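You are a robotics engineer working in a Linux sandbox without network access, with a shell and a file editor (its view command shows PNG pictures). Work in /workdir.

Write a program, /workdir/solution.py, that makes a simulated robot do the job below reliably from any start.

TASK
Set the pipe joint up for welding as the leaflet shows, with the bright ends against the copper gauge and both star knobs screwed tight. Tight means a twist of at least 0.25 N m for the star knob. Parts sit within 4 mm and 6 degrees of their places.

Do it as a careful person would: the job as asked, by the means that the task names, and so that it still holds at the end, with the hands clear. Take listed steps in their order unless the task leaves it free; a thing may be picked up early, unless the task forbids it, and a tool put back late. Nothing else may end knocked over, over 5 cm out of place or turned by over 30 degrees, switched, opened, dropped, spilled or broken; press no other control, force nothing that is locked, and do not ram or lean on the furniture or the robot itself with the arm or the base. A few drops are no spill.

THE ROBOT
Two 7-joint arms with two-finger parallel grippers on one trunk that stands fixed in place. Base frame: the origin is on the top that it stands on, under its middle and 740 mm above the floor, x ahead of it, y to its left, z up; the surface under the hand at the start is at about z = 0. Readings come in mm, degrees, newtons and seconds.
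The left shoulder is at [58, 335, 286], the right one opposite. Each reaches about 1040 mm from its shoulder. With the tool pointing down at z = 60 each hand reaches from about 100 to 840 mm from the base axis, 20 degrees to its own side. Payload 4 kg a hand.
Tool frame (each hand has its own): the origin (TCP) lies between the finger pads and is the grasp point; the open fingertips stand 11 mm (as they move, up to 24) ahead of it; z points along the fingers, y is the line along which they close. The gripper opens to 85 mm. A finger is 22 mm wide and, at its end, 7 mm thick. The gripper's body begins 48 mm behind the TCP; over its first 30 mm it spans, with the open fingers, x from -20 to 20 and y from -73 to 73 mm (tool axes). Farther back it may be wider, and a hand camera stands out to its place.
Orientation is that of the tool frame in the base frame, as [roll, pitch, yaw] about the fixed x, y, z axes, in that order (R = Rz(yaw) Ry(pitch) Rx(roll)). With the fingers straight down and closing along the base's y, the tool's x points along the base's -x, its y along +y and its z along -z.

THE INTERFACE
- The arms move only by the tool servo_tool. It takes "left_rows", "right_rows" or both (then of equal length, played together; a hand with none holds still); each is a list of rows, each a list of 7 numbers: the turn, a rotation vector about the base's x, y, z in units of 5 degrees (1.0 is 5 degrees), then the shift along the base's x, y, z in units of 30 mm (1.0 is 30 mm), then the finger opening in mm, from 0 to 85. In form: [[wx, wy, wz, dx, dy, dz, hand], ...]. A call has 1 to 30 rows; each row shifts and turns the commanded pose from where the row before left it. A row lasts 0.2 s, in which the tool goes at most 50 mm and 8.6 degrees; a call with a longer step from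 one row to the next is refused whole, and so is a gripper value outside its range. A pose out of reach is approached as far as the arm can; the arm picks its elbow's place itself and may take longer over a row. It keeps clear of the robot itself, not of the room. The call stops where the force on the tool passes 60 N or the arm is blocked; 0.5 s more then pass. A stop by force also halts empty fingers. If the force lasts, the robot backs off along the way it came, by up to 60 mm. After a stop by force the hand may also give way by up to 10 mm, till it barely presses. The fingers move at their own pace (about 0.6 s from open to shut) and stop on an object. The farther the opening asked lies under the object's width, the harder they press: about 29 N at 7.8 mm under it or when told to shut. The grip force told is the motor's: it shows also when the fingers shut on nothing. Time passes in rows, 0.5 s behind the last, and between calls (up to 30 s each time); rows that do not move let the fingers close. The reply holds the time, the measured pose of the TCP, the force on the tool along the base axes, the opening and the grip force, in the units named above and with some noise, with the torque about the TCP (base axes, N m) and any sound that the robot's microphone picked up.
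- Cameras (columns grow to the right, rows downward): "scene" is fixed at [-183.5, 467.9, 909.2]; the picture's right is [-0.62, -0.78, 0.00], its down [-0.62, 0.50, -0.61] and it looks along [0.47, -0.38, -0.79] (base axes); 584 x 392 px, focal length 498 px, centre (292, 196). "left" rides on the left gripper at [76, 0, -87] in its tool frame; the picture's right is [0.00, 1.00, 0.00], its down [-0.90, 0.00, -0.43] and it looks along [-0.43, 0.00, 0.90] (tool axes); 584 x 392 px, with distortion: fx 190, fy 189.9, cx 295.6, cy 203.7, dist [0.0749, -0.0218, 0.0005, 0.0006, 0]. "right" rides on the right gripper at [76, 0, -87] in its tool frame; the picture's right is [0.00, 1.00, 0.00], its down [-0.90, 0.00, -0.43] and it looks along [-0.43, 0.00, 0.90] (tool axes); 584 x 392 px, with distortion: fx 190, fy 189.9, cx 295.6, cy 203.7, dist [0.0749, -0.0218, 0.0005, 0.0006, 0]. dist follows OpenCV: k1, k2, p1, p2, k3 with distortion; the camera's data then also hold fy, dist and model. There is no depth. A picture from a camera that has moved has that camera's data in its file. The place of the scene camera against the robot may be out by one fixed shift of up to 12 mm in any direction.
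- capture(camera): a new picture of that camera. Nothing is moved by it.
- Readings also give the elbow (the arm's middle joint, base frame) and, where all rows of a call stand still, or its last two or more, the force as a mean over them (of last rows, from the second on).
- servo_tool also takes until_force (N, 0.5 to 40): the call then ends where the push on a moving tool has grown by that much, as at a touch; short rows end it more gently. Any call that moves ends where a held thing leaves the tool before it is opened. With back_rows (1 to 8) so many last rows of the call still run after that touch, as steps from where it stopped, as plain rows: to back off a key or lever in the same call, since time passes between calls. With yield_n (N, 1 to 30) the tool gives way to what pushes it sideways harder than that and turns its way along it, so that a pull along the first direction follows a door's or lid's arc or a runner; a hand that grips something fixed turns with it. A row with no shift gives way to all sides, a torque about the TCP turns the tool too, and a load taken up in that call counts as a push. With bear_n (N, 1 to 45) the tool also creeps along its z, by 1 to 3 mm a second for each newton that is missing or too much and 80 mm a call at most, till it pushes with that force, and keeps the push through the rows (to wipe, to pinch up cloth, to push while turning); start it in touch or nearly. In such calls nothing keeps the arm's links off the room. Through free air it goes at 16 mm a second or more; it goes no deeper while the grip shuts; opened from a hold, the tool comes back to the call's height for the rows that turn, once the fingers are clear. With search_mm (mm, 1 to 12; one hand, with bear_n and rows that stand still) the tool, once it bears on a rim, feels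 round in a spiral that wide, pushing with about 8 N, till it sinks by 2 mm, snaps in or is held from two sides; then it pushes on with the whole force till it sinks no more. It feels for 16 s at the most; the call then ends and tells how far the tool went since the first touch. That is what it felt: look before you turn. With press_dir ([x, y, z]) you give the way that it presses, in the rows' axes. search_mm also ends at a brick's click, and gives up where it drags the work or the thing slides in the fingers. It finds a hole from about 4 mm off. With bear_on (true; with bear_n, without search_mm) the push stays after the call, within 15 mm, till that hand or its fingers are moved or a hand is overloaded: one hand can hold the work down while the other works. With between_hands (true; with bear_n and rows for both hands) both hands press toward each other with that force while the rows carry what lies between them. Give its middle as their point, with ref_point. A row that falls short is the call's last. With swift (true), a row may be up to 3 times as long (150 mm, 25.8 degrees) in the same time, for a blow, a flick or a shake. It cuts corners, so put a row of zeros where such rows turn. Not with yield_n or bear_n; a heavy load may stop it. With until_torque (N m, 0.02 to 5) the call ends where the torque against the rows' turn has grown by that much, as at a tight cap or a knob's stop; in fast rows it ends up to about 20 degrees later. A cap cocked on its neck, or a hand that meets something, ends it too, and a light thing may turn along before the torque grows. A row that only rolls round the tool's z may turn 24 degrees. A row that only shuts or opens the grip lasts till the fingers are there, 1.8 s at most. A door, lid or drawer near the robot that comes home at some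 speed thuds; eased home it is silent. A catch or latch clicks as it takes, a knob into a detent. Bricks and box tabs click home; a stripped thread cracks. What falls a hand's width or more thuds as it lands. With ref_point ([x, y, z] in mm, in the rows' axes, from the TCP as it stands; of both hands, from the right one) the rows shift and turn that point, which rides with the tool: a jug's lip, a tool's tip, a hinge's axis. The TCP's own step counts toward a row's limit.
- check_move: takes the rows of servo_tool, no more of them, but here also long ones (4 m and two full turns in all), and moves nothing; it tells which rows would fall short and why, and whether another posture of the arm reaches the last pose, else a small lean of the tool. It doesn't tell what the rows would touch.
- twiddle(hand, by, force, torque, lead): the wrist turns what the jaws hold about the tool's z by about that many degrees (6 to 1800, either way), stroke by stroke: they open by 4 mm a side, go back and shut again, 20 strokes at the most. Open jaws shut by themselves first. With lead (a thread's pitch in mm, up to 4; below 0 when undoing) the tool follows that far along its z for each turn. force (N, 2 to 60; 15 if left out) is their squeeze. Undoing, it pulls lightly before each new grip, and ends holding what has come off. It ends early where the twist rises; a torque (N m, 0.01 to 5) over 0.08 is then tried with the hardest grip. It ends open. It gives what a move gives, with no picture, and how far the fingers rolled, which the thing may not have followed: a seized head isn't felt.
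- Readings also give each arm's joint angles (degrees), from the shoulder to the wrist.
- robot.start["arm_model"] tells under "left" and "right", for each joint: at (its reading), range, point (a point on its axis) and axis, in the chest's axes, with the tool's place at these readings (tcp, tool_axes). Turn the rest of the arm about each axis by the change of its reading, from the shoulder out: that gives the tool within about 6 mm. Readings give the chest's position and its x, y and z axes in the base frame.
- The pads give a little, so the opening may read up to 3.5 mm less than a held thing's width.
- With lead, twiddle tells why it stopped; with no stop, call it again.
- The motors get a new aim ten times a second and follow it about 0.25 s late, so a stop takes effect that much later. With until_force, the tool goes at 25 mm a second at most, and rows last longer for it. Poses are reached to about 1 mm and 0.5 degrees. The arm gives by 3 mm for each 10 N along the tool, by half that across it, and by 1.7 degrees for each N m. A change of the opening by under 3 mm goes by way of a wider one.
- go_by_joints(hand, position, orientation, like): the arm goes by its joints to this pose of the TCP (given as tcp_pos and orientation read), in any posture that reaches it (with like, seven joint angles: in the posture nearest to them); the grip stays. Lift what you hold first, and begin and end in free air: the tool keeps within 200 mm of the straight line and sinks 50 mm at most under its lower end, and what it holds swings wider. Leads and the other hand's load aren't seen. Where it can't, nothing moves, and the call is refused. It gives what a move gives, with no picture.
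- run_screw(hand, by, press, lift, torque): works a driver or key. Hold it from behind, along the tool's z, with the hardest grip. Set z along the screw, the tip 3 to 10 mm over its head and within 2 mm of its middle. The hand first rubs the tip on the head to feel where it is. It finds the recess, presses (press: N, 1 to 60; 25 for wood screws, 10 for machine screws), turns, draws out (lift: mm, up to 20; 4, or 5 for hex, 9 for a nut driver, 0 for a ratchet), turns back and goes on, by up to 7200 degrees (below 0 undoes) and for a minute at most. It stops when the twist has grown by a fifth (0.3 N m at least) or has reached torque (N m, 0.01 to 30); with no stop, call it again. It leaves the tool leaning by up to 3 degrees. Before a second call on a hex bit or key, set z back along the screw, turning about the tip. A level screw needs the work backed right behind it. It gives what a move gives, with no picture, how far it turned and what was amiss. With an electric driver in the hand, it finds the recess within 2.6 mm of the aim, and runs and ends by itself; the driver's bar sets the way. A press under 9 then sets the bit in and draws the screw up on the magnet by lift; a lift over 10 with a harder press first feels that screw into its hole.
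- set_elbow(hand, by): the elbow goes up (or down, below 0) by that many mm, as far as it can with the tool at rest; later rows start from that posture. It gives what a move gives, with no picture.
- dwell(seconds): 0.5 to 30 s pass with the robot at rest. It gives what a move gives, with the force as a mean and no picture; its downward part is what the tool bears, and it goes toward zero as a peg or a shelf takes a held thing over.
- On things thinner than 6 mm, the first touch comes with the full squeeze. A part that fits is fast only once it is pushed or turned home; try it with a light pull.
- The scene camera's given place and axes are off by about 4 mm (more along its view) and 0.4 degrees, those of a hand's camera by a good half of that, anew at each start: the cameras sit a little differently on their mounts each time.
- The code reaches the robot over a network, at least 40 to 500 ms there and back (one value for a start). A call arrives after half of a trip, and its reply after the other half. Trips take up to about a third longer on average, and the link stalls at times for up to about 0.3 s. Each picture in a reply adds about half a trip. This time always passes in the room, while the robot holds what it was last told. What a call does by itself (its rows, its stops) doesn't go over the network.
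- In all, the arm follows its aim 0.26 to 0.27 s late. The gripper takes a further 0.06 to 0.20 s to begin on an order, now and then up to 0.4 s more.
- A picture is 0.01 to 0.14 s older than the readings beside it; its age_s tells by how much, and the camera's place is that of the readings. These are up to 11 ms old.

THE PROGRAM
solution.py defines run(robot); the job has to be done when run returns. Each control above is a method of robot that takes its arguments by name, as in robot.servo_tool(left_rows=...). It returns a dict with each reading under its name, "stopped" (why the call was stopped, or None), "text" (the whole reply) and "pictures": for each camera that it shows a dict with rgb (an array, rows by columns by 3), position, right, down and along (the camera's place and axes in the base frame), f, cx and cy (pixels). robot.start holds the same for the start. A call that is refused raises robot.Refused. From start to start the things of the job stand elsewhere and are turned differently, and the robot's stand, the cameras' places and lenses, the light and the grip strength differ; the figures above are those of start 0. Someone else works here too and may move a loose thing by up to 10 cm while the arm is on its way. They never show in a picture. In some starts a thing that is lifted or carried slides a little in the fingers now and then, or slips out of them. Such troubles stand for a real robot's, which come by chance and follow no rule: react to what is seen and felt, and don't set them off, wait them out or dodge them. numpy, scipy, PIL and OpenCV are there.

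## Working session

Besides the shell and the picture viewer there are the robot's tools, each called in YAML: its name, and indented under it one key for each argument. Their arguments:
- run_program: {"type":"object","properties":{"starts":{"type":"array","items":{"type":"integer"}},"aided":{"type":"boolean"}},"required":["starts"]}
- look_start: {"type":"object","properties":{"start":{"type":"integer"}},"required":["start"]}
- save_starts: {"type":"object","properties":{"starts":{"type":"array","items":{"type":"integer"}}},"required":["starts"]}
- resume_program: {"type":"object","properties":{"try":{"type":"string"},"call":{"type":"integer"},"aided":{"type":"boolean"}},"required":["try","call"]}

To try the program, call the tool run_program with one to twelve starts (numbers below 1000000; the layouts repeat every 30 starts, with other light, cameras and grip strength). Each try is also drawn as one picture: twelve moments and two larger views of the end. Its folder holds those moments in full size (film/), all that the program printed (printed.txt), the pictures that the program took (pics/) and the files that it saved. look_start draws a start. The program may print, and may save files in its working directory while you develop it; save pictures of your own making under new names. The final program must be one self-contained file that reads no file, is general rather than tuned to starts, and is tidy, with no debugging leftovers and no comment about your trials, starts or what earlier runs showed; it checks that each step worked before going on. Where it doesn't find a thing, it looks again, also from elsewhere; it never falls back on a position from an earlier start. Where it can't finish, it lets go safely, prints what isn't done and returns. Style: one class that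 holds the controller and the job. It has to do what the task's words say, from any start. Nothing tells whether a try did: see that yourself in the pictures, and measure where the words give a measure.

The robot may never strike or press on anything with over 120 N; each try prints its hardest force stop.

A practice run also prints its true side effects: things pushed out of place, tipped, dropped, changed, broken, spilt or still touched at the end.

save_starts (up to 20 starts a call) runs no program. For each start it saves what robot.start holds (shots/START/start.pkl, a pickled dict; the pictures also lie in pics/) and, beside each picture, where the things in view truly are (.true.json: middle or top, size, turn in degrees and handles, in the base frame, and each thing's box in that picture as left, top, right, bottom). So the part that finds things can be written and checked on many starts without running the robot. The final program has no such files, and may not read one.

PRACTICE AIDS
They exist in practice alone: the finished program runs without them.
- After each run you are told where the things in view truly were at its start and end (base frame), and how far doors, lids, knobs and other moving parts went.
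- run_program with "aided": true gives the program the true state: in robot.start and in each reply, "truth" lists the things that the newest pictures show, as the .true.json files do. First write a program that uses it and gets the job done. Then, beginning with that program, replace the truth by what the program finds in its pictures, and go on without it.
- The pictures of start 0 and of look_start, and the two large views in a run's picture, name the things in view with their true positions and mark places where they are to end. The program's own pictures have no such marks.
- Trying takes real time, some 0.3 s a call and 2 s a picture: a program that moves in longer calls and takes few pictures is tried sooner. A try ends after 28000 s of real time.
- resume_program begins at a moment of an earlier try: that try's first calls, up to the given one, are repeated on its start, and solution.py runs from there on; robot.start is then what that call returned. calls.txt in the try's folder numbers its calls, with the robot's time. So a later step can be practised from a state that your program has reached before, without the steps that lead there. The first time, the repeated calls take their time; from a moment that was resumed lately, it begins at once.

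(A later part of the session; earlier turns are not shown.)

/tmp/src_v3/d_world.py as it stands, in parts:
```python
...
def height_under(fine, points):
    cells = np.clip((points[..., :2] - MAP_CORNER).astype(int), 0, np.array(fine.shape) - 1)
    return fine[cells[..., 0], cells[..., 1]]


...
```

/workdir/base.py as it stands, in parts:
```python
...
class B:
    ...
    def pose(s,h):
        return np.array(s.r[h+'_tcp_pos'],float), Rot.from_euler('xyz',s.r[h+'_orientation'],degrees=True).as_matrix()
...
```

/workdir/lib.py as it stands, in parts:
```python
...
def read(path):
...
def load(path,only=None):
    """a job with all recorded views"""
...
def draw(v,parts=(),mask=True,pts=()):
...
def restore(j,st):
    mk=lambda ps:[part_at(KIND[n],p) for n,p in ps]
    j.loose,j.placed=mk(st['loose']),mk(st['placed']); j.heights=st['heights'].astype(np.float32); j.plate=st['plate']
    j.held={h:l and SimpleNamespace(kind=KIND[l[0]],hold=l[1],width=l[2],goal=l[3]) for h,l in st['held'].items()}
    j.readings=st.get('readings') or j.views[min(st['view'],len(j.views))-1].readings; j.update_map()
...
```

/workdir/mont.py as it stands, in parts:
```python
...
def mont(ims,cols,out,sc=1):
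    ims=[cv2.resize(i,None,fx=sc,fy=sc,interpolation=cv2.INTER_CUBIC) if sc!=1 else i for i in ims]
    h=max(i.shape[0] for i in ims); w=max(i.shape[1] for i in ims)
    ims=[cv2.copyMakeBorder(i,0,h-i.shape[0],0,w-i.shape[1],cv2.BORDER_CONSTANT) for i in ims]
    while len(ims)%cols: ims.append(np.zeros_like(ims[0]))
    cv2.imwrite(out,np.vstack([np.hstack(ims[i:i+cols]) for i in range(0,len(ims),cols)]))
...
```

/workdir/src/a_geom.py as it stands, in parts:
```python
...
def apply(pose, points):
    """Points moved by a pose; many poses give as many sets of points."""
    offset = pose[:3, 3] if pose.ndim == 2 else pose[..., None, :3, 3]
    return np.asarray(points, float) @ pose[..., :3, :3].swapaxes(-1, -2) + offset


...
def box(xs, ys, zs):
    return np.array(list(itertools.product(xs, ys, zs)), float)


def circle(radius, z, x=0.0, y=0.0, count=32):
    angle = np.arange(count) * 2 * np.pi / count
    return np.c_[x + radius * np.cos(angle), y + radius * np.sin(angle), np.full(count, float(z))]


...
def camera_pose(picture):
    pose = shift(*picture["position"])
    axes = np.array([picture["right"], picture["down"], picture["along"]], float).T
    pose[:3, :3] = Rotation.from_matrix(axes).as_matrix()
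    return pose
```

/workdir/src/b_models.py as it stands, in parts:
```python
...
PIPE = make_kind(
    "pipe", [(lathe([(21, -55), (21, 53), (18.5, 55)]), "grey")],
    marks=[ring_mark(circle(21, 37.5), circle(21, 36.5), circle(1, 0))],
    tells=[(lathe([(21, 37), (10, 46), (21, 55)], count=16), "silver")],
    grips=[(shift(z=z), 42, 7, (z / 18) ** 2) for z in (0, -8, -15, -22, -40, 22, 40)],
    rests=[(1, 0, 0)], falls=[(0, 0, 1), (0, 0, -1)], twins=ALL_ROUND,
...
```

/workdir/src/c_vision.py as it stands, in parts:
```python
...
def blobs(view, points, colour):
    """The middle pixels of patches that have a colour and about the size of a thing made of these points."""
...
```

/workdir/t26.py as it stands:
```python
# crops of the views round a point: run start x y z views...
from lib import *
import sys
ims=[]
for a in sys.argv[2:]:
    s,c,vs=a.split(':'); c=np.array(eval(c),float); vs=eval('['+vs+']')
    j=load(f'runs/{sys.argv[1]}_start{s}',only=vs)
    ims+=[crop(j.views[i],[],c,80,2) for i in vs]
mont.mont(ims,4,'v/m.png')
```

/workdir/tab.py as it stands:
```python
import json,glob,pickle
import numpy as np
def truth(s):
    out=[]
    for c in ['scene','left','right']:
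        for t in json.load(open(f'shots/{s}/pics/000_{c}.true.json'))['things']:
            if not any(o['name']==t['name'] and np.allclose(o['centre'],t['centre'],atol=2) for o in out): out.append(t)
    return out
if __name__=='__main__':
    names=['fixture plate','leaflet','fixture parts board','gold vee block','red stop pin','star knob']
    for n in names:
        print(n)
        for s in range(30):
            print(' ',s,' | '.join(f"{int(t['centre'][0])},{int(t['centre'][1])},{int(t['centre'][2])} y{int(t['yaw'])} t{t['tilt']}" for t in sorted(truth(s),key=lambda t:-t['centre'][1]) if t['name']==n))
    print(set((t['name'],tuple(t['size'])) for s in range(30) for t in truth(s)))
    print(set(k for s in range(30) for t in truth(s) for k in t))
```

run_program:
  starts: [23,24,25,26,27,28,29,39,40]

```text
start 23: the program ran to its end; ended at 1438 s after 492 calls; force stops 0; side effects: none; picture: runs/013_start23/film.png
truly, at the start (base frame, mm): gold vee block middle [310.0, 501.0, 23.0], turned 58.0 degrees; red stop pin middle [470.0, 409.0, 31.0], turned -96.0 degrees; steel pipe end middle [309.0, 310.0, 30.0], turned 0.0 degrees; blue clamp strap middle [390.0, 310.0, 25.0], turned 0.0 degrees; gold vee block middle [157.0, -110.0, 23.0], turned 160.0 degrees; red stop pin middle [399.0, -327.0, 40.0], turned 103.0 degrees; steel pipe end middle [309.0, -210.0, 30.0], turned 180.0 degrees; blue clamp strap middle [390.0, -210.0, 25.0], turned 0.0 degrees; copper gap gauge middle [390.0, 420.0, 57.0], turned -90.0 degrees; star knob middle [310.0, 405.0, 20.0], turned -139.0 degrees; star knob middle [143.0, -228.0, 11.0], turned -51.0 degrees; fixture parts board middle [320.0, 350.0, 14.0], turned -90.0 degrees; fixture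 plate middle [315.0, 50.0, 60.0], turned -90.0 degrees; leaflet middle [575.0, 50.0, 133.0], turned -90.0 degrees; contact tip box middle [485.0, 600.0, 14.0], turned -90.0 degrees; gas nozzle box middle [565.0, 600.0, 18.0], turned -90.0 degrees
truly, at the end (base frame, mm): gold vee block middle [301.0, 100.0, 37.0], turned -90.0 degrees; red stop pin middle [301.0, -76.0, 45.0], turned -130.0 degrees; steel pipe end middle [300.0, -7.0, 69.0], turned -180.0 degrees; blue clamp strap middle [341.0, 99.0, 97.0], turned -89.0 degrees; gold vee block middle [300.0, 0.0, 37.0], turned -90.0 degrees; red stop pin middle [301.0, 176.0, 45.0], turned -164.0 degrees; steel pipe end middle [301.0, 106.0, 69.0], turned 0.0 degrees; blue clamp strap middle [341.0, 0.0, 97.0], turned -90.0 degrees; copper gap gauge middle [300.0, 49.0, 78.0], turned -90.0 degrees; star knob middle [345.0, 0.0, 114.0], turned 122.0 degrees; star knob middle [345.0, 100.0, 114.0], turned 130.0 degrees
setback: injected drop
setback: injected drop

start 24: the program ran to its end; ended at 777 s after 380 calls; force stops 0; side effects: none; picture: runs/013_start24/film.png
truly, at the start (base frame, mm): gold vee block middle [157.0, 276.0, 23.0], turned -172.0 degrees; red stop pin middle [454.0, 463.0, 40.0], turned 33.0 degrees; steel pipe end middle [309.0, 360.0, 30.0], turned 0.0 degrees; blue clamp strap middle [390.0, 360.0, 25.0], turned 0.0 degrees; gold vee block middle [367.0, -272.0, 32.0], turned 87.0 degrees; red stop pin middle [140.0, -150.0, 31.0], turned 14.0 degrees; steel pipe end middle [309.0, -160.0, 30.0], turned 180.0 degrees; blue clamp strap middle [390.0, -160.0, 25.0], turned 0.0 degrees; copper gap gauge middle [390.0, 470.0, 57.0], turned -90.0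 degrees; star knob middle [288.0, 499.0, 20.0], turned -169.0 degrees; star knob middle [222.0, -348.0, 11.0], turned -33.0 degrees; fixture plate middle [315.0, 100.0, 60.0], turned -90.0 degrees; leaflet middle [575.0, 100.0, 133.0], turned -90.0 degrees; fixture parts board middle [320.0, -200.0, 14.0], turned -90.0 degrees; fixture parts board middle [320.0, 400.0, 14.0], turned -90.0 degrees; contact tip box middle [485.0, 650.0, 14.0], turned -90.0 degrees
truly, at the end (base frame, mm): gold vee block middle [300.0, 149.0, 37.0], turned 90.0 degrees; red stop pin middle [299.0, -26.0, 45.0], turned 50.0 degrees; steel pipe end middle [309.0, 360.0, 30.0], turned 0.0 degrees; blue clamp strap middle [390.0, 360.0, 25.0], turned 0.0 degrees; gold vee block middle [299.0, 50.0, 37.0], turned -90.0 degrees; red stop pin middle [300.0, 225.0, 45.0], turned 89.0 degrees; steel pipe end middle [309.0, -160.0, 30.0], turned 180.0 degrees; blue clamp strap middle [390.0, -160.0, 25.0], turned 0.0 degrees; copper gap gauge middle [458.0, 66.0, 2.0], turned 88.0 degrees; star knob middle [288.0, 499.0, 20.0], turned -169.0 degrees; star knob middle [222.0, -348.0, 11.0], turned -33.0 degrees
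setback: injected drop
setback: injected drop
setback: no hand can take the gauge
setback: no hand can take the gauge
setback: no hand can take the gauge
setback: no hand can take the gauge
setback: no hand can take the gauge
setback: no hand can take the gauge
setback: no hand can take the gauge
setback: no hand can take the gauge
setback: no hand can take the gauge
setback: no hand can take the gauge
setback: no hand can take the gauge
setback: no hand can take the gauge
setback: no hand can take the gauge
setback: no hand can take the gauge
setback: no hand can take the gauge
setback: no hand can take the gauge
setback: no hand can take the gauge
setback: no hand can take the gauge
setback: no hand can take the gauge
setback: no hand can take the gauge
not done: place a gauge
not done: place a pipe
not done: place a pipe
not done: place a clamp strap
not done: place a clamp strap
not done: place a star knob
not done: place a star knob

start 25: the program ran to its end; ended at 783 s after 349 calls; force stops 0; side effects: none; picture: runs/013_start25/film.png
truly, at the start (base frame, mm): gold vee block middle [481.0, 359.0, 23.0], turned 82.0 degrees; red stop pin middle [129.0, 252.0, 31.0], turned 104.0 degrees; steel pipe end middle [302.0, 262.0, 30.0], turned 0.0 degrees; blue clamp strap middle [383.0, 261.0, 25.0], turned 0.0 degrees; gold vee block middle [145.0, -189.0, 23.0], turned 162.0 degrees; red stop pin middle [157.0, -374.0, 31.0], turned -21.0 degrees; steel pipe end middle [309.0, -260.0, 30.0], turned 180.0 degrees; blue clamp strap middle [390.0, -260.0, 25.0], turned 0.0 degrees; copper gap gauge middle [384.0, 371.0, 57.0], turned -90.0 degrees; star knob middle [330.0, 368.0, 20.0], turned -66.0 degrees; star knob middle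 [275.0, -385.0, 20.0], turned -39.0 degrees; leaflet middle [573.0, 48.0, 133.0], turned -92.0 degrees; fixture parts board middle [313.0, 302.0, 14.0], turned -90.0 degrees; fixture plate middle [315.0, 0.0, 60.0], turned -90.0 degrees; fixture parts board middle [320.0, -300.0, 14.0], turned -90.0 degrees; red tape gun middle [459.0, -500.0, 29.0], turned 0.0 degrees
truly, at the end (base frame, mm): gold vee block middle [300.0, 50.0, 37.0], turned -90.0 degrees; red stop pin middle [300.0, 124.0, 45.0], turned 25.0 degrees; steel pipe end middle [302.0, 262.0, 30.0], turned 0.0 degrees; blue clamp strap middle [383.0, 261.0, 25.0], turned 0.0 degrees; gold vee block middle [300.0, -50.0, 37.0], turned -90.0 degrees; red stop pin middle [300.0, -125.0, 45.0], turned 149.0 degrees; steel pipe end middle [309.0, -260.0, 30.0], turned 180.0 degrees; blue clamp strap middle [390.0, -260.0, 25.0], turned 0.0 degrees; copper gap gauge middle [290.0, -59.0, 52.0], turned -180.0 degrees; star knob middle [330.0, 368.0, 20.0], turned -66.0 degrees; star knob middle [275.0, -385.0, 20.0], turned -39.0 degrees; fixture parts board middle [320.0, -300.0, 14.0], turned -90.0 degrees; contact tip box middle [485.0, 550.0, 14.0], turned -90.0 degrees; gas nozzle box middle [565.0, 550.0, 18.0], turned -90.0 degrees; fixture parts board middle [313.0, 302.0, 14.0], turned -90.0 degrees; drive roller box middle [645.0, 550.0, 16.0], turned -90.0 degrees
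setback: injected drop
setback: the gauge is not where it was expected
setback: no gauge was found
setback: no gauge was found
setback: 
not done: place a gauge
not done: place a pipe
not done: place a pipe
not done: place a clamp strap
not done: place a clamp strap
not done: place a star knob
not done: place a star knob

start 26: the program ran to its end; ended at 1717 s after 791 calls; force stops 0; side effects: none; picture: runs/013_start26/film.png
truly, at the start (base frame, mm): gold vee block middle [293.0, 511.0, 23.0], turned 67.0 degrees; red stop pin middle [142.0, 238.0, 31.0], turned -84.0 degrees; steel pipe end middle [309.0, 296.0, 30.0], turned 0.0 degrees; blue clamp strap middle [390.0, 295.0, 25.0], turned 0.0 degrees; gold vee block middle [126.0, -131.0, 23.0], turned -48.0 degrees; red stop pin middle [453.0, -236.0, 40.0], turned -140.0 degrees; steel pipe end middle [309.0, -210.0, 30.0], turned 180.0 degrees; blue clamp strap middle [390.0, -210.0, 25.0], turned 0.0 degrees; copper gap gauge middle [390.0, 405.0, 57.0], turned -90.0 degrees; star knob middle [298.0, 405.0, 20.0], turned 93.0 degrees; star knob middle [281.0, -350.0, 20.0], turned -68.0 degrees; fixture plate middle [315.0, 50.0, 60.0], turned -90.0 degrees; leaflet middle [577.0, 53.0, 133.0], turned -90.0 degrees; fixture parts board middle [320.0, 336.0, 14.0], turned -90.0 degrees; fixture parts board middle [320.0, -250.0, 14.0], turned -90.0 degrees; contact tip box middle [485.0, 600.0, 14.0], turned -90.0 degrees
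truly, at the end (base frame, mm): gold vee block middle [301.0, 101.0, 37.0], turned -90.0 degrees; red stop pin middle [301.0, -75.0, 45.0], turned 132.0 degrees; steel pipe end middle [300.0, -7.0, 69.0], turned -180.0 degrees; blue clamp strap middle [390.0, 295.0, 25.0], turned 0.0 degrees; gold vee block middle [300.0, -1.0, 37.0], turned -90.0 degrees; red stop pin middle [300.0, 176.0, 45.0], turned 53.0 degrees; steel pipe end middle [351.0, 42.0, 78.0], turned -34.0 degrees; blue clamp strap middle [390.0, -210.0, 25.0], turned 0.0 degrees; copper gap gauge middle [300.0, 50.0, 78.0], turned -90.0 degrees; star knob middle [298.0, 405.0, 20.0], turned 93.0 degrees; star knob middle [281.0, -350.0, 20.0], turned -68.0 degrees; fixture parts board middle [320.0, -250.0, 14.0], turned -90.0 degrees; fixture plate middle [315.0, 50.0, 60.0], turned -90.0 degrees; red tape gun middle [459.0, -450.0, 29.0], turned 0.0 degrees; leaflet middle [577.0, 53.0, 133.0], turned -90.0 degrees
setback: injected drop
setback: injected drop
setback: injected drop
setback: the gauge is not where it was expected
setback: injected drop
setback: the pipe is not where it was expected
setback: no pipe was found
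setback: the pipe is not where it was expected
setback: no pipe was found
setback: the pipe is not where it was expected
setback: the pipe is not where it was expected
setback: the pipe is not where it was expected
setback: the pipe is not where it was expected
setback: the pipe is not where it was expected
setback: the pipe is not where it was expected
setback: the pipe is not where it was expected
setback: 
not done: place a pipe
not done: place a clamp strap
not done: place a clamp strap
not done: place a star knob
not done: place a star knob

start 27: the program ran to its end; ended at 2255 s after 874 calls; force stops 0; side effects: none; picture: runs/013_start27/film.png
truly, at the start (base frame, mm): gold vee block middle [202.0, -35.0, 23.0], turned 164.0 degrees; red stop pin middle [469.0, 351.0, 31.0], turned 37.0 degrees; steel pipe end middle [359.0, 160.0, 30.0], turned 0.0 degrees; blue clamp strap middle [440.0, 160.0, 25.0], turned 0.0 degrees; gold vee block middle [256.0, -347.0, 34.0], turned -91.0 degrees; red stop pin middle [248.0, -130.0, 31.0], turned 0.0 degrees; steel pipe end middle [340.0, -353.0, 30.0], turned 179.0 degrees; blue clamp strap middle [421.0, -355.0, 25.0], turned -1.0 degrees; copper gap gauge middle [440.0, 270.0, 57.0], turned -90.0 degrees; star knob middle [405.0, 362.0, 11.0], turned -159.0 degrees; star knob middle [372.0, -498.0, 20.0], turned 88.0 degrees; fixture parts board middle [350.0, -394.0, 14.0], turned -91.0 degrees; leaflet middle [625.0, -100.0, 133.0], turned -90.0 degrees; fixture plate middle [365.0, -100.0, 60.0], turned -90.0 degrees; red tape gun middle [509.0, -599.0, 29.0], turned 0.0 degrees; fixture parts board middle [370.0, 200.0, 14.0], turned -90.0 degrees
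truly, at the end (base frame, mm): gold vee block middle [351.0, -150.0, 37.0], turned 90.0 degrees; red stop pin middle [350.0, 26.0, 45.0], turned 0.0 degrees; steel pipe end middle [351.0, -156.0, 69.0], turned -180.0 degrees; blue clamp strap middle [392.0, -49.0, 97.0], turned -90.0 degrees; gold vee block middle [350.0, -49.0, 37.0], turned 91.0 degrees; red stop pin middle [350.0, -225.0, 45.0], turned -19.0 degrees; steel pipe end middle [350.0, -42.0, 69.0], turned 1.0 degrees; blue clamp strap middle [391.0, -150.0, 97.0], turned -90.0 degrees; copper gap gauge middle [350.0, -99.0, 78.0], turned 90.0 degrees; star knob middle [395.0, -150.0, 114.0], turned -33.0 degrees; star knob middle [395.0, -50.0, 114.0], turned 151.0 degrees
setback: injected drop
setback: injected drop
setback: injected drop
setback: the gauge is not where it was expected
setback: injected drop
setback: injected drop
setback: the star knob is not where it was expected
setback: the star knob is not where it was expected
setback: the star knob is not where it was expected
setback: no star knob was found

start 28: the program ran to its end; ended at 1871 s after 700 calls; force stops 0; side effects: none; picture: runs/013_start28/film.png
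truly, at the start (base frame, mm): gold vee block middle [537.0, 461.0, 28.0], turned 7.0 degrees; red stop pin middle [220.0, 290.0, 31.0], turned 93.0 degrees; steel pipe end middle [359.0, 310.0, 30.0], turned 0.0 degrees; blue clamp strap middle [440.0, 310.0, 25.0], turned 0.0 degrees; gold vee block middle [219.0, 51.0, 23.0], turned -170.0 degrees; red stop pin middle [310.0, -340.0, 40.0], turned -53.0 degrees; steel pipe end middle [355.0, -213.0, 30.0], turned 177.0 degrees; blue clamp strap middle [435.0, -218.0, 25.0], turned -3.0 degrees; copper gap gauge middle [440.0, 420.0, 57.0], turned -90.0 degrees; star knob middle [327.0, 518.0, 11.0], turned -136.0 degrees; star knob middle [172.0, -203.0, 11.0], turned -15.0 degrees; fixture plate middle [365.0, 50.0, 60.0], turned -90.0 degrees; fixture parts board middle [370.0, 350.0, 14.0], turned -90.0 degrees; contact tip box middle [535.0, 600.0, 14.0], turned -90.0 degrees; leaflet middle [625.0, 50.0, 133.0], turned -90.0 degrees; gas nozzle box middle [615.0, 600.0, 18.0], turned -90.0 degrees
truly, at the end (base frame, mm): gold vee block middle [349.0, 0.0, 37.0], turned -90.0 degrees; red stop pin middle [350.0, 175.0, 45.0], turned -5.0 degrees; steel pipe end middle [350.0, 106.0, 69.0], turned 0.0 degrees; blue clamp strap middle [390.0, 99.0, 97.0], turned -90.0 degrees; gold vee block middle [350.0, 100.0, 37.0], turned -90.0 degrees; red stop pin middle [349.0, -75.0, 45.0], turned -120.0 degrees; steel pipe end middle [349.0, -7.0, 69.0], turned -180.0 degrees; blue clamp strap middle [391.0, 1.0, 97.0], turned -90.0 degrees; copper gap gauge middle [350.0, 50.0, 78.0], turned -90.0 degrees; star knob middle [395.0, 100.0, 114.0], turned -118.0 degrees; star knob middle [395.0, 0.0, 114.0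], turned -20.0 degrees
setback: the vee block is no longer where it was
setback: injected drop
setback: injected drop
setback: the vee block is no longer where it was
setback: injected drop
setback: injected drop
setback: injected drop

start 29: the program ran to its end; ended at 739 s after 356 calls; force stops 0; side effects: none; picture: runs/013_start29/film.png
truly, at the start (base frame, mm): gold vee block middle [468.0, 538.0, 23.0], turned -25.0 degrees; red stop pin middle [216.0, 331.0, 31.0], turned 109.0 degrees; steel pipe end middle [359.0, 360.0, 30.0], turned 0.0 degrees; blue clamp strap middle [440.0, 360.0, 25.0], turned 0.0 degrees; gold vee block middle [190.0, -25.0, 23.0], turned -13.0 degrees; red stop pin middle [529.0, -200.0, 31.0], turned -122.0 degrees; steel pipe end middle [359.0, -160.0, 30.0], turned 180.0 degrees; blue clamp strap middle [440.0, -160.0, 25.0], turned 0.0 degrees; copper gap gauge middle [440.0, 470.0, 57.0], turned -90.0 degrees; star knob middle [375.0, 524.0, 12.0], turned 22.0 degrees; star knob middle [372.0, -290.0, 20.0], turned -76.0 degrees; fixture parts board middle [370.0, 400.0, 14.0], turned -90.0 degrees; fixture plate middle [365.0, 100.0, 60.0], turned -90.0 degrees; fixture parts board middle [370.0, -200.0, 14.0], turned -90.0 degrees; leaflet middle [625.0, 100.0, 133.0], turned -90.0 degrees; contact tip box middle [535.0, 650.0, 14.0], turned -90.0 degrees
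truly, at the end (base frame, mm): gold vee block middle [350.0, 149.0, 37.0], turned 90.0 degrees; red stop pin middle [350.0, 225.0, 45.0], turned -165.0 degrees; steel pipe end middle [359.0, 360.0, 30.0], turned 0.0 degrees; blue clamp strap middle [440.0, 360.0, 25.0], turned 0.0 degrees; gold vee block middle [350.0, 50.0, 37.0], turned 90.0 degrees; red stop pin middle [349.0, -24.0, 45.0], turned -76.0 degrees; steel pipe end middle [359.0, -160.0, 30.0], turned 180.0 degrees; blue clamp strap middle [440.0, -160.0, 25.0], turned 0.0 degrees; copper gap gauge middle [550.0, 328.0, 20.0], turned -90.0 degrees; star knob middle [375.0, 524.0, 12.0], turned 22.0 degrees; star knob middle [372.0, -290.0, 20.0], turned -76.0 degrees; fixture parts board middle [370.0, -200.0, 14.0], turned -90.0 degrees; fixture plate middle [365.0, 100.0, 60.0], turned -90.0 degrees
setback: injected drop
setback: injected drop
setback: the gauge is not where it was expected
setback: no gauge was found
setback: no gauge was found
setback: 
not done: place a gauge
not done: place a pipe
not done: place a pipe
not done: place a clamp strap
not done: place a clamp strap
not done: place a star knob
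not done: place a star knob

start 39: the program ran to its end; ended at 1319 s after 714 calls; force stops 0; side effects: none; picture: runs/013_start39/film.png
truly, at the start (base frame, mm): gold vee block middle [115.0, -215.0, 23.0], turned 175.0 degrees; red stop pin middle [179.0, 11.0, 40.0], turned 77.0 degrees; steel pipe end middle [247.0, -92.0, 30.0], turned 45.0 degrees; blue clamp strap middle [304.0, -35.0, 25.0], turned 45.0 degrees; gold vee block middle [356.0, -441.0, 23.0], turned 60.0 degrees; red stop pin middle [447.0, -462.0, 31.0], turned -133.0 degrees; steel pipe end middle [616.0, -458.0, 30.0], turned -136.0 degrees; blue clamp strap middle [674.0, -402.0, 25.0], turned 44.0 degrees; copper gap gauge middle [226.0, 42.0, 57.0], turned -45.0 degrees; star knob middle [142.0, 58.0, 11.0], turned 86.0 degrees; star knob middle [484.0, -684.0, 11.0], turned -163.0 degrees; leaflet middle [633.0, -93.0, 133.0], turned -45.0 degrees; fixture parts board middle [651.0, -479.0, 14.0], turned -46.0 degrees; fixture plate middle [435.0, -272.0, 60.0], turned -45.0 degrees; fixture parts board middle [226.0, -57.0, 14.0], turned -45.0 degrees
truly, at the end (base frame, mm): gold vee block middle [460.0, -318.0, 37.0], turned 135.0 degrees; red stop pin middle [337.0, -195.0, 45.0], turned 156.0 degrees; steel pipe end middle [247.0, -92.0, 30.0], turned 45.0 degrees; blue clamp strap middle [304.0, -35.0, 25.0], turned 45.0 degrees; gold vee block middle [389.0, -248.0, 37.0], turned -45.0 degrees; red stop pin middle [513.0, -371.0, 45.0], turned -143.0 degrees; steel pipe end middle [616.0, -458.0, 30.0], turned -136.0 degrees; blue clamp strap middle [674.0, -402.0, 25.0], turned 44.0 degrees; copper gap gauge middle [254.0, -350.0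, 2.0], turned -108.0 degrees; star knob middle [142.0, 58.0, 11.0], turned 86.0 degrees; star knob middle [484.0, -684.0, 11.0], turned -163.0 degrees
setback: injected drop
setback: the vee block has slid in the fingers
setback: injected drop
setback: injected drop
setback: the gauge is not where it was expected
setback: the gauge is no longer where it was
setback: the gauge is no longer where it was
setback: the gauge is no longer where it was
setback: the gauge is no longer where it was
setback: the gauge is no longer where it was
setback: the gauge is no longer where it was
setback: the gauge is no longer where it was
setback: the gauge is no longer where it was
setback: the gauge is no longer where it was
setback: the gauge is no longer where it was
setback: the gauge is no longer where it was
setback: the gauge is no longer where it was
setback: the gauge is no longer where it was
setback: the gauge is no longer where it was
setback: the gauge is no longer where it was
setback: the gauge is no longer where it was
setback: the gauge is no longer where it was
setback: the gauge is no longer where it was
not done: place a gauge
not done: place a pipe
not done: place a pipe
not done: place a clamp strap
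not done: place a clamp strap
not done: place a star knob
not done: place a star knob

start 40: the program ran to its end; ended at 1640 s after 650 calls; force stops 0; side effects: none; picture: runs/013_start40/film.png
truly, at the start (base frame, mm): gold vee block middle [183.0, 264.0, 23.0], turned -84.0 degrees; red stop pin middle [525.0, 293.0, 31.0], turned -180.0 degrees; steel pipe end middle [359.0, 210.0, 30.0], turned 0.0 degrees; blue clamp strap middle [440.0, 210.0, 25.0], turned 0.0 degrees; gold vee block middle [351.0, -424.0, 32.0], turned -91.0 degrees; red stop pin middle [226.0, -486.0, 31.0], turned -69.0 degrees; steel pipe end middle [359.0, -310.0, 30.0], turned -180.0 degrees; blue clamp strap middle [440.0, -310.0, 25.0], turned 0.0 degrees; copper gap gauge middle [440.0, 320.0, 57.0], turned -90.0 degrees; star knob middle [336.0, 375.0, 12.0], turned 10.0 degrees; star knob middle [200.0, -300.0, 11.0], turned 159.0 degrees; leaflet middle [625.0, -50.0, 133.0], turned -90.0 degrees; fixture plate middle [365.0, -50.0, 60.0], turned -90.0 degrees; fixture parts board middle [370.0, -350.0, 14.0], turned -90.0 degrees; fixture parts board middle [370.0, 250.0, 14.0], turned -90.0 degrees; red tape gun middle [509.0, -549.0, 29.0], turned 0.0 degrees
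truly, at the end (base frame, mm): gold vee block middle [350.0, 1.0, 37.0], turned -90.0 degrees; red stop pin middle [350.0, -174.0, 45.0], turned -60.0 degrees; steel pipe end middle [350.0, -106.0, 70.0], turned 180.0 degrees; blue clamp strap middle [392.0, 0.0, 97.0], turned -90.0 degrees; gold vee block middle [350.0, -100.0, 37.0], turned 90.0 degrees; red stop pin middle [351.0, 76.0, 45.0], turned -83.0 degrees; steel pipe end middle [350.0, 7.0, 69.0], turned 0.0 degrees; blue clamp strap middle [392.0, -99.0, 97.0], turned -90.0 degrees; copper gap gauge middle [350.0, -49.0, 78.0], turned -90.0 degrees; star knob middle [395.0, 0.0, 114.0], turned -62.0 degrees; star knob middle [395.0, -100.0, 114.0], turned 74.0 degrees
setback: injected drop
setback: injected drop
```

```bash
cd /workdir && export W=170; for s in 24 25 29 39; do echo "=== $s"; ./lg 013 $s "INJECT gauge" 0 16 | cut -c1-170 | head -18; done; echo === 26; ./lg 013 26 "INJECT pipe" 0 12
```

```text
=== 24
[442 v54 c234] INJECT gauge [39.3 22.4 243.5] [338.6 121.8 273.6]
[444 v54 c236] TROUBLE injected drop
[450 v56 c241] locate gauge False [338.7 120.2 30.1] [(([338.7, 116.7, 30.2]), 0.0)]
[450 v56 c241] locate gauge True [338.7 120.2 30.1] [(([457., 71., 5.]), 0.64), (([338.7, 116.7, 30.2]), 0.0)]
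[456 v57 c244] locate gauge False [457. 71. 5.] [(([457.8, 66.9, 3.9]), 0.67)]
[456 v57 c244] TROUBLE no hand can take the gauge
[469 v59 c251] locate gauge False [457.8 66.9 3.9] [(([457.9, 65.3, 4. ]), 0.89)]
[469 v59 c251] TROUBLE no hand can take the gauge
[497 v61 c263] locate gauge False [457.9 65.3 4. ] [(([457.7, 66.3, 4.7]), 0.65)]
[497 v61 c263] TROUBLE no hand can take the gauge
[511 v63 c270] locate gauge False [457.7 66.3 4.7] [(([457.9, 65.4, 1.1]), 0.93)]
[511 v63 c270] TROUBLE no hand can take the gauge
[534 v65 c279] locate gauge False [457.9 65.4 1.1] [(([457.4, 66.4, 1.4]), 0.69)]
[534 v65 c279] TROUBLE no hand can take the gauge
[550 v67 c286] locate gauge False [457.4 66.4 1.4] [(([457.5, 65.7, 1. ]), 0.85)]
[550 v67 c286] TROUBLE no hand can take the gauge
=== 25
[470 v49 c216] INJECT gauge [-3.8 4.5 187.5] [296. 4.1 217.5]
[473 v49 c218] TROUBLE injected drop
[481 v51 c223] locate gauge False [296.1 2.5 43.5] [(([288. , -57.4, 45.6]), 0.39), (([290.9, -48.6, 0. ]), 0.3), (([295.2, 3. , 44.7]), 0.02)]
[481 v51 c223] locate gauge True [296.1 2.5 43.5] [(([291.1, -58. , 40.4]), 0.6), (([295.2, 3. , 44.7]), 0.02)]
[490 v52 c225] locate gauge False [296.1 2.5 43.5] [(([290.9, -48.6, 0. ]), 0.3), (([295.3, 3.1, 44. ]), 0.03)]
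[490 v52 c225] locate gauge True [296.1 2.5 43.5] [(([291.1, -59.1, 48. ]), 0.71), (([295.3, 3.1, 44. ]), 0.03)]
[499 v53 c228] locate gauge False [296.1 2.5 43.5] [(([257.5, -81.3, 10. ]), 0.3), (([295.7, 3.9, 45.1]), 0.11)]
[499 v53 c228] locate gauge True [296.1 2.5 43.5] [(([291.2, -59.1, 52.3]), 0.78), (([295.7, 3.9, 45.1]), 0.11)]
[509 v54 c231] locate gauge False [296.1 2.5 43.5] [(([257.5, -81.3, 10. ]), 0.3), (([284.8, -59.9, 44.4]), 0.3), (([295.7, 2.7, 41.7]), 0.01)]
[509 v54 c231] locate gauge True [296.1 2.5 43.5] [(([291.4, -59. , 52.6]), 0.78), (([257.5, -81.3, 10. ]), 0.3), (([295.7, 2.7, 41.7]), 0.01)]
[509 v54 c231] TROUBLE the gauge is not where it was expected
[601 v70 c270] hunted False
[601 v70 c270] TROUBLE no gauge was found
[684 v86 c310] hunted False
[684 v86 c310] TROUBLE no gauge was found
[759 v98 c339] posture off right [16.5 0.2 0.6 87.1 0.3 83.6 34.2] [0.4 0.6 -15.4 86.7 0.2 83.6 34.5]
=== 29
[411 v49 c208] INJECT gauge [102.8 224.5 197.7] [452.6 325.4 227.6]
[414 v49 c210] TROUBLE injected drop
[426 v51 c216] locate gauge False [452.6 324.4 9. ] [(([441.9, 331.7, 8.7]), 0.15)]
[426 v51 c216] locate gauge True [452.6 324.4 9. ] [(([549.6, 333.1, 16.3]), 0.46), (([441.9, 331.7, 8.7]), 0.15)]
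[431 v52 c218] locate gauge False [452.6 324.4 9. ] [(([442.6, 333.4, 11.2]), 0.15)]
[431 v52 c218] locate gauge True [452.6 324.4 9. ] [(([549.7, 330.3, 17.8]), 0.53), (([442.6, 333.4, 11.2]), 0.15)]
[444 v53 c221] locate gauge False [452.6 324.4 9. ] [(([444.8, 334.1, 5. ]), 0.15)]
[444 v53 c221] locate gauge True [452.6 324.4 9. ] [(([444.8, 334.1, 5. ]), 0.15)]
[448 v54 c223] locate gauge False [452.6 324.4 9. ] [(([443.3, 338.9, 11.1]), 0.15)]
[448 v54 c223] locate gauge True [452.6 324.4 9. ] [(([443.3, 338.9, 11.1]), 0.15)]
[448 v54 c223] TROUBLE the gauge is not where it was expected
[536 v69 c265] posture off right [-9. -0.6 0. 130.6 2.6 64.9 7.6] [7.2 -0.9 16.4 130.8 3. 65.1 7.4]
[536 v70 c266] hunted False
[536 v70 c266] TROUBLE no gauge was found
[627 v86 c307] hunted False
[627 v86 c307] TROUBLE no gauge was found
=== 39
[596 v65 c301] INJECT gauge [4. -2. 291.1] [427.7 -281.2 321.1]
[599 v65 c303] TROUBLE injected drop
[607 v67 c308] locate gauge False [428.1 -282.8 41.9] [(([429. , -283.7, 38.6]), 0.0)]
[607 v67 c308] locate gauge True [428.1 -282.8 41.9] [(([429. , -283.7, 38.6]), 0.0)]
[615 v68 c310] locate gauge False [428.1 -282.8 41.9] [(([429. , -284.8, 37.2]), 0.15)]
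[615 v68 c310] locate gauge True [428.1 -282.8 41.9] [(([286.6, -338.4, 37.9]), 0.4), (([429. , -284.8, 37.2]), 0.15)]
[621 v69 c312] locate gauge False [428.1 -282.8 41.9] [(([428.3, -285.5, 38.2]), 0.15)]
[621 v69 c312] locate gauge True [428.1 -282.8 41.9] [(([289.9, -324.8, 41. ]), 0.4), (([428.3, -285.5, 38.2]), 0.15)]
[624 v70 c314] locate gauge False [428.1 -282.8 41.9] [(([428.1, -284.7, 36.7]), 0.15)]
[624 v70 c314] locate gauge True [428.1 -282.8 41.9] [(([428.1, -284.7, 36.7]), 0.15)]
[624 v70 c314] TROUBLE the gauge is not where it was expected
[656 v78 c334] found gauge [306.8 -362.1 1. ] 0.79
[656 v78 c334] hunted True
[664 v80 c338] locate gauge False [306.8 -362.1 1. ] [(([306.7, -361.2, -0.5]), 0.53)]
[664 v80 c338] locate gauge True [306.8 -362.1 1. ] [(([306.8, -360.9, 2.4]), 0.53), (([346.6, -360.1, 41.1]), 0.39)]
[667 v81 c340] locate gauge False [306.8 -362.1 1. ] [(([306.6, -362.7, -0.4]), 0.7)]
=== 26
[800 v91 c401] INJECT pipe [36.5 6.2 176.1] [336.3 55.6 206.1]
[803 v91 c403] TROUBLE injected drop
[811 v93 c408] locate pipe False [323.4 36.9 51. ] [(([324.8, 42.2, 36.4]), 0.26)]
[811 v93 c408] locate pipe True [323.4 36.9 51. ] [(([336.1, 18.1, 35. ]), 0.3), (([324.8, 42.2, 36.4]), 0.26)]
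[817 v94 c410] locate pipe False [323.4 36.9 51. ] [(([326.1, 42.7, 36.6]), 0.22)]
[817 v94 c410] locate pipe True [323.4 36.9 51. ] [(([292.7, 118.2, 26.2]), 0.3), (([326.1, 42.7, 36.6]), 0.22)]
[821 v95 c412] locate pipe False [323.4 36.9 51. ] [(([397.3, 5.7, 49.3]), 0.22), (([324.6, 40.6, 46.2]), 0.11)]
[821 v95 c412] locate pipe True [323.4 36.9 51. ] [(([373.5, 137. , 18.3]), 0.3), (([387.9, 11. , 63.6]), 0.27), (([306.1, -129.3, 42. ]), 0.25)]
[828 v96 c415] locate pipe False [323.4 36.9 51. ] [(([325.8, 43.4, 48.1]), 0.16)]
[828 v96 c415] locate pipe True [323.4 36.9 51. ] [(([275.5, -49.2, 48. ]), 0.38), (([305.4, -94.9, 52.8]), 0.23), (([416.8, -87.7, 18.5]), 0.2)]
[828 v96 c415] TROUBLE the pipe is not where it was expected
[959 v112 c463] hunted False
[959 v112 c463] TROUBLE no pipe was found
```

```bash
cd /workdir && export W=170; ./lg 013 39 | tail -n +$(./lg 013 39 | grep -n "v81 c340" | cut -d: -f1 | head -1) | head -22; python3 t26.py 013 "24:(458,66,2):57,58" "25:(290,-59,52):51,52" "29:(550,328,20):50,51" "39:(254,-350,2):-1,-2" "26:(351,42,78):92,93,94,95" 2>&1 | tail -1
```

```text
[667 v81 c340] locate gauge False [306.8 -362.1 1. ] [(([306.6, -362.7, -0.4]), 0.7)]
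[667 v81 c340] push gauge left [309.1 -352.7 33. ] [-0.1 -0.4 -0.9] [-1. 0.2 0. ]
[687 v82 c349] last look [0.8 0.5] 0.49
[696 v82 c353] pushed [-54.9 12.8 -3.9] [0.8, -0.2, 5.3] None
[714 v84 c364] locate gauge False [251.7 -350. -0.4] [(([254.2, -349.7, 0.2]), 0.51)]
[714 v84 c364] locate gauge True [251.7 -350. -0.4] [(([253.4, -349.7, 4.4]), 0.54)]
[716 v85 c366] locate gauge False [251.7 -350. -0.4] [(([254.1, -350. , -0.2]), 0.52)]
[716 v85 c366] locate gauge True [251.7 -350. -0.4] [(([254.1, -350. , -0.2]), 0.52)]
[719 v86 c368] locate gauge False [251.7 -350. -0.4] [(([252.7, -349.8, 0.1]), 0.56)]
[719 v86 c368] locate gauge True [251.7 -350. -0.4] [(([252.7, -349.8, 0.1]), 0.56)]
[730 v87 c373] locate gauge False [251.7 -350. -0.4] [(([253.7, -350. , 0.3]), 0.9)]
[730 v87 c373] plan gauge right 2 [37.1 0.4 0.2 1.4 3. ] 30 48 [-0.2 0.2 -1. ] [-0.1 0.2 -1. ] 9
[746 v88 c382] last look [2.1 0.5] 0.05
[746 v88 c382] TROUBLE the gauge is no longer where it was
[751 v90 c386] locate gauge False [253.7 -350. 0.3] [(([253.1, -349. , 0.6]), 0.12)]
[751 v90 c386] locate gauge True [253.7 -350. 0.3] [(([253.1, -349. , 0.6]), 0.12)]
[753 v91 c388] locate gauge False [253.7 -350. 0.3] [(([253.1, -349.9, 0.4]), 0.55)]
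[753 v91 c388] locate gauge True [253.7 -350. 0.3] [(([253.1, -349.9, 0.4]), 0.55)]
[765 v92 c393] locate gauge False [253.7 -350. 0.3] [(([253.7, -349.8, 0.7]), 0.91)]
[765 v92 c393] plan gauge right 2 [40.1 0.4 0.2 1.4 3. ] 30 48 [-0.2 0.2 -1. ] [-0.1 0.2 -1. ] 11
[780 v93 c402] last look [1.6 0.8] 0.07
[780 v93 c402] TROUBLE the gauge is no longer where it was
AttributeError: 'types.SimpleNamespace' object has no attribute 'pose'
```

```bash
cd /workdir && python3 t26.py 013 "24:(458,66,2):57,58" "25:(290,-59,52):51,52" "29:(550,328,20):50,51,52,53" "39:(254,-350,2):85,86,87,88" "26:(351,42,78):92,93,94,95" 2>&1 | tail -1
```

```text
(no output)
```

View /workdir/v/m.png

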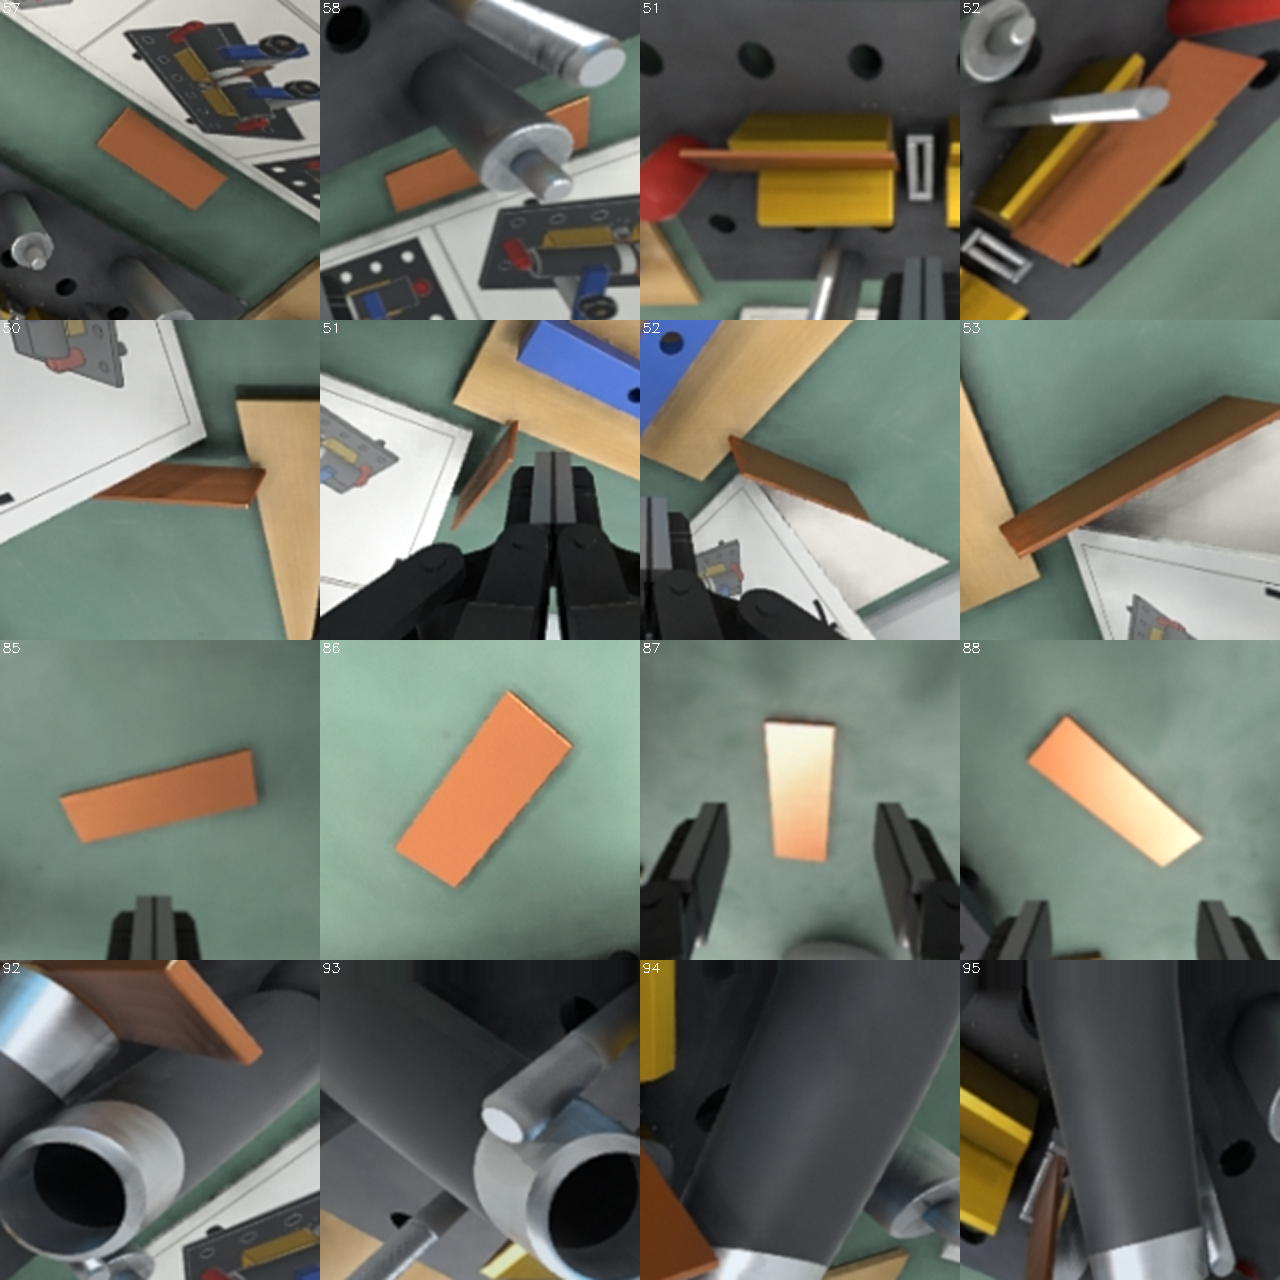

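```bash
cd /workdir && python3 - <<'E'
from lib import *
print([t for t in truth(24) if 'leaflet' in t['name']])
for s in (24,29,39):
    R=read(f'runs/013_start{s}'); m=[m for m in R['marks'] if m[0]=='plan'][-1]
    j=load(f'runs/013_start{s}',only=()); restore(j,m[3])
    for y in (-100,0,100): print(s,y,height_under(j.fine,apply(j.plate,box(range(150,400,12),(y,),(0,)))).astype(int))
    print([np.round(apply(inv(j.plate),camera_pose(p)[:3,3])).astype(int).tolist() for c,p,_ in R['record'][3:13]])
E
```

```text
[{'name': 'leaflet', 'centre': [575.0, 100.0, 133.0], 'size': [420.0, 193.0, 265.0], 'yaw': -90.0, 'tilt': 0, 'foot_top_z': [0.0, 265.0], 'box': [150, 77, 306, 222]}]
24 -100 [  0   0   0 170 170 280 280 280 280 280 280 280 280 280 280 280 280 280 280   9   0]
24 0 [  5   3   9 280 280 280 280 280 280 280 280 280 280 280 280 280 280 280 280 280 280]
24 100 [  0   0   0  30 280 280 280 280 280 280 280 280 280 280 280 280 280  60  18   0   0]
[[60, -102, 330], [-130, -73, 340], [-132, 198, 330], [-22, 336, 340], [183, 427, 333], [108, 112, 333], [128, -218, 333], [-22, -308, 333], [-15, -319, 305], [32, -57, 219]]
29 -100 [  0   0   0  30  60  80 105 135 280 280 280 280 280 280 280 280 280 280 280   0 280]
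29 0 [  0   0   0  60 135 170 280 280 280 280 280 280 280 280 280 280 280 280 280 280   0]
29 100 [  0   0   0  60 170 210 280 280 280 280 280 280 280 280 280 280 280  60  30   0   0]
[[64, -103, 330], [-125, -78, 340], [-145, 222, 339], [-18, 331, 340], [227, 383, 333], [112, 107, 333], [188, -237, 333], [38, -328, 333], [-145, -229, 340], [3, -70, 220]]
39 -100 [  0   0   0   0 170 280 280 280 280 280 280 280 280 280 280 280 280 280 280 280 280]
39 0 [  0   0   0   0 280 280 280 280 280 280 280 280 280 280 280 280 280 280 280 280 280]
39 100 [  0   0   0   0 280 280 280 280 280 280 280 280 280 280 280 280 280 280 280 280 280]
[[-23, 86, 339], [-87, 21, 340], [-107, 276, 340], [-31, 422, 350], [24, 357, 333], [28, -23, 340], [47, -310, 339], [-80, -361, 339], [-112, -379, 333], [-16, 105, 203]]
```

```bash
cd /workdir && python3 - <<'E'
from lib import *
vs=[91,92,93,94,95,97]
j=load('runs/013_start26',only=vs); ims=[]
for i in vs:
    v=j.views[i]; im=draw(v,mask=False)
    cv2.drawContours(im,cv2.findContours((v.colours['silver']>127).astype(np.uint8),cv2.RETR_LIST,cv2.CHAIN_APPROX_NONE)[0],-1,(255,0,255))
    for p in blobs(v,*PIPE.tells[1]): cv2.circle(im,tuple(np.round(p).astype(int)),4,(0,255,255),-1)
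    print(i,apply(inv(j.plate),v.pose[:3,3])); ims.append(im)
mont.mont(ims,2,'v/m.png')
E
```

```text
91 [ 96.21  28.01 197.33]
92 [-71.39 -32.48 189.66]
93 [  40.26 -131.6   175.89]
94 [-20.13  96.69 175.36]
95 [ 96.4   27.92 196.25]
97 [-84.34 455.26 274.6 ]
```

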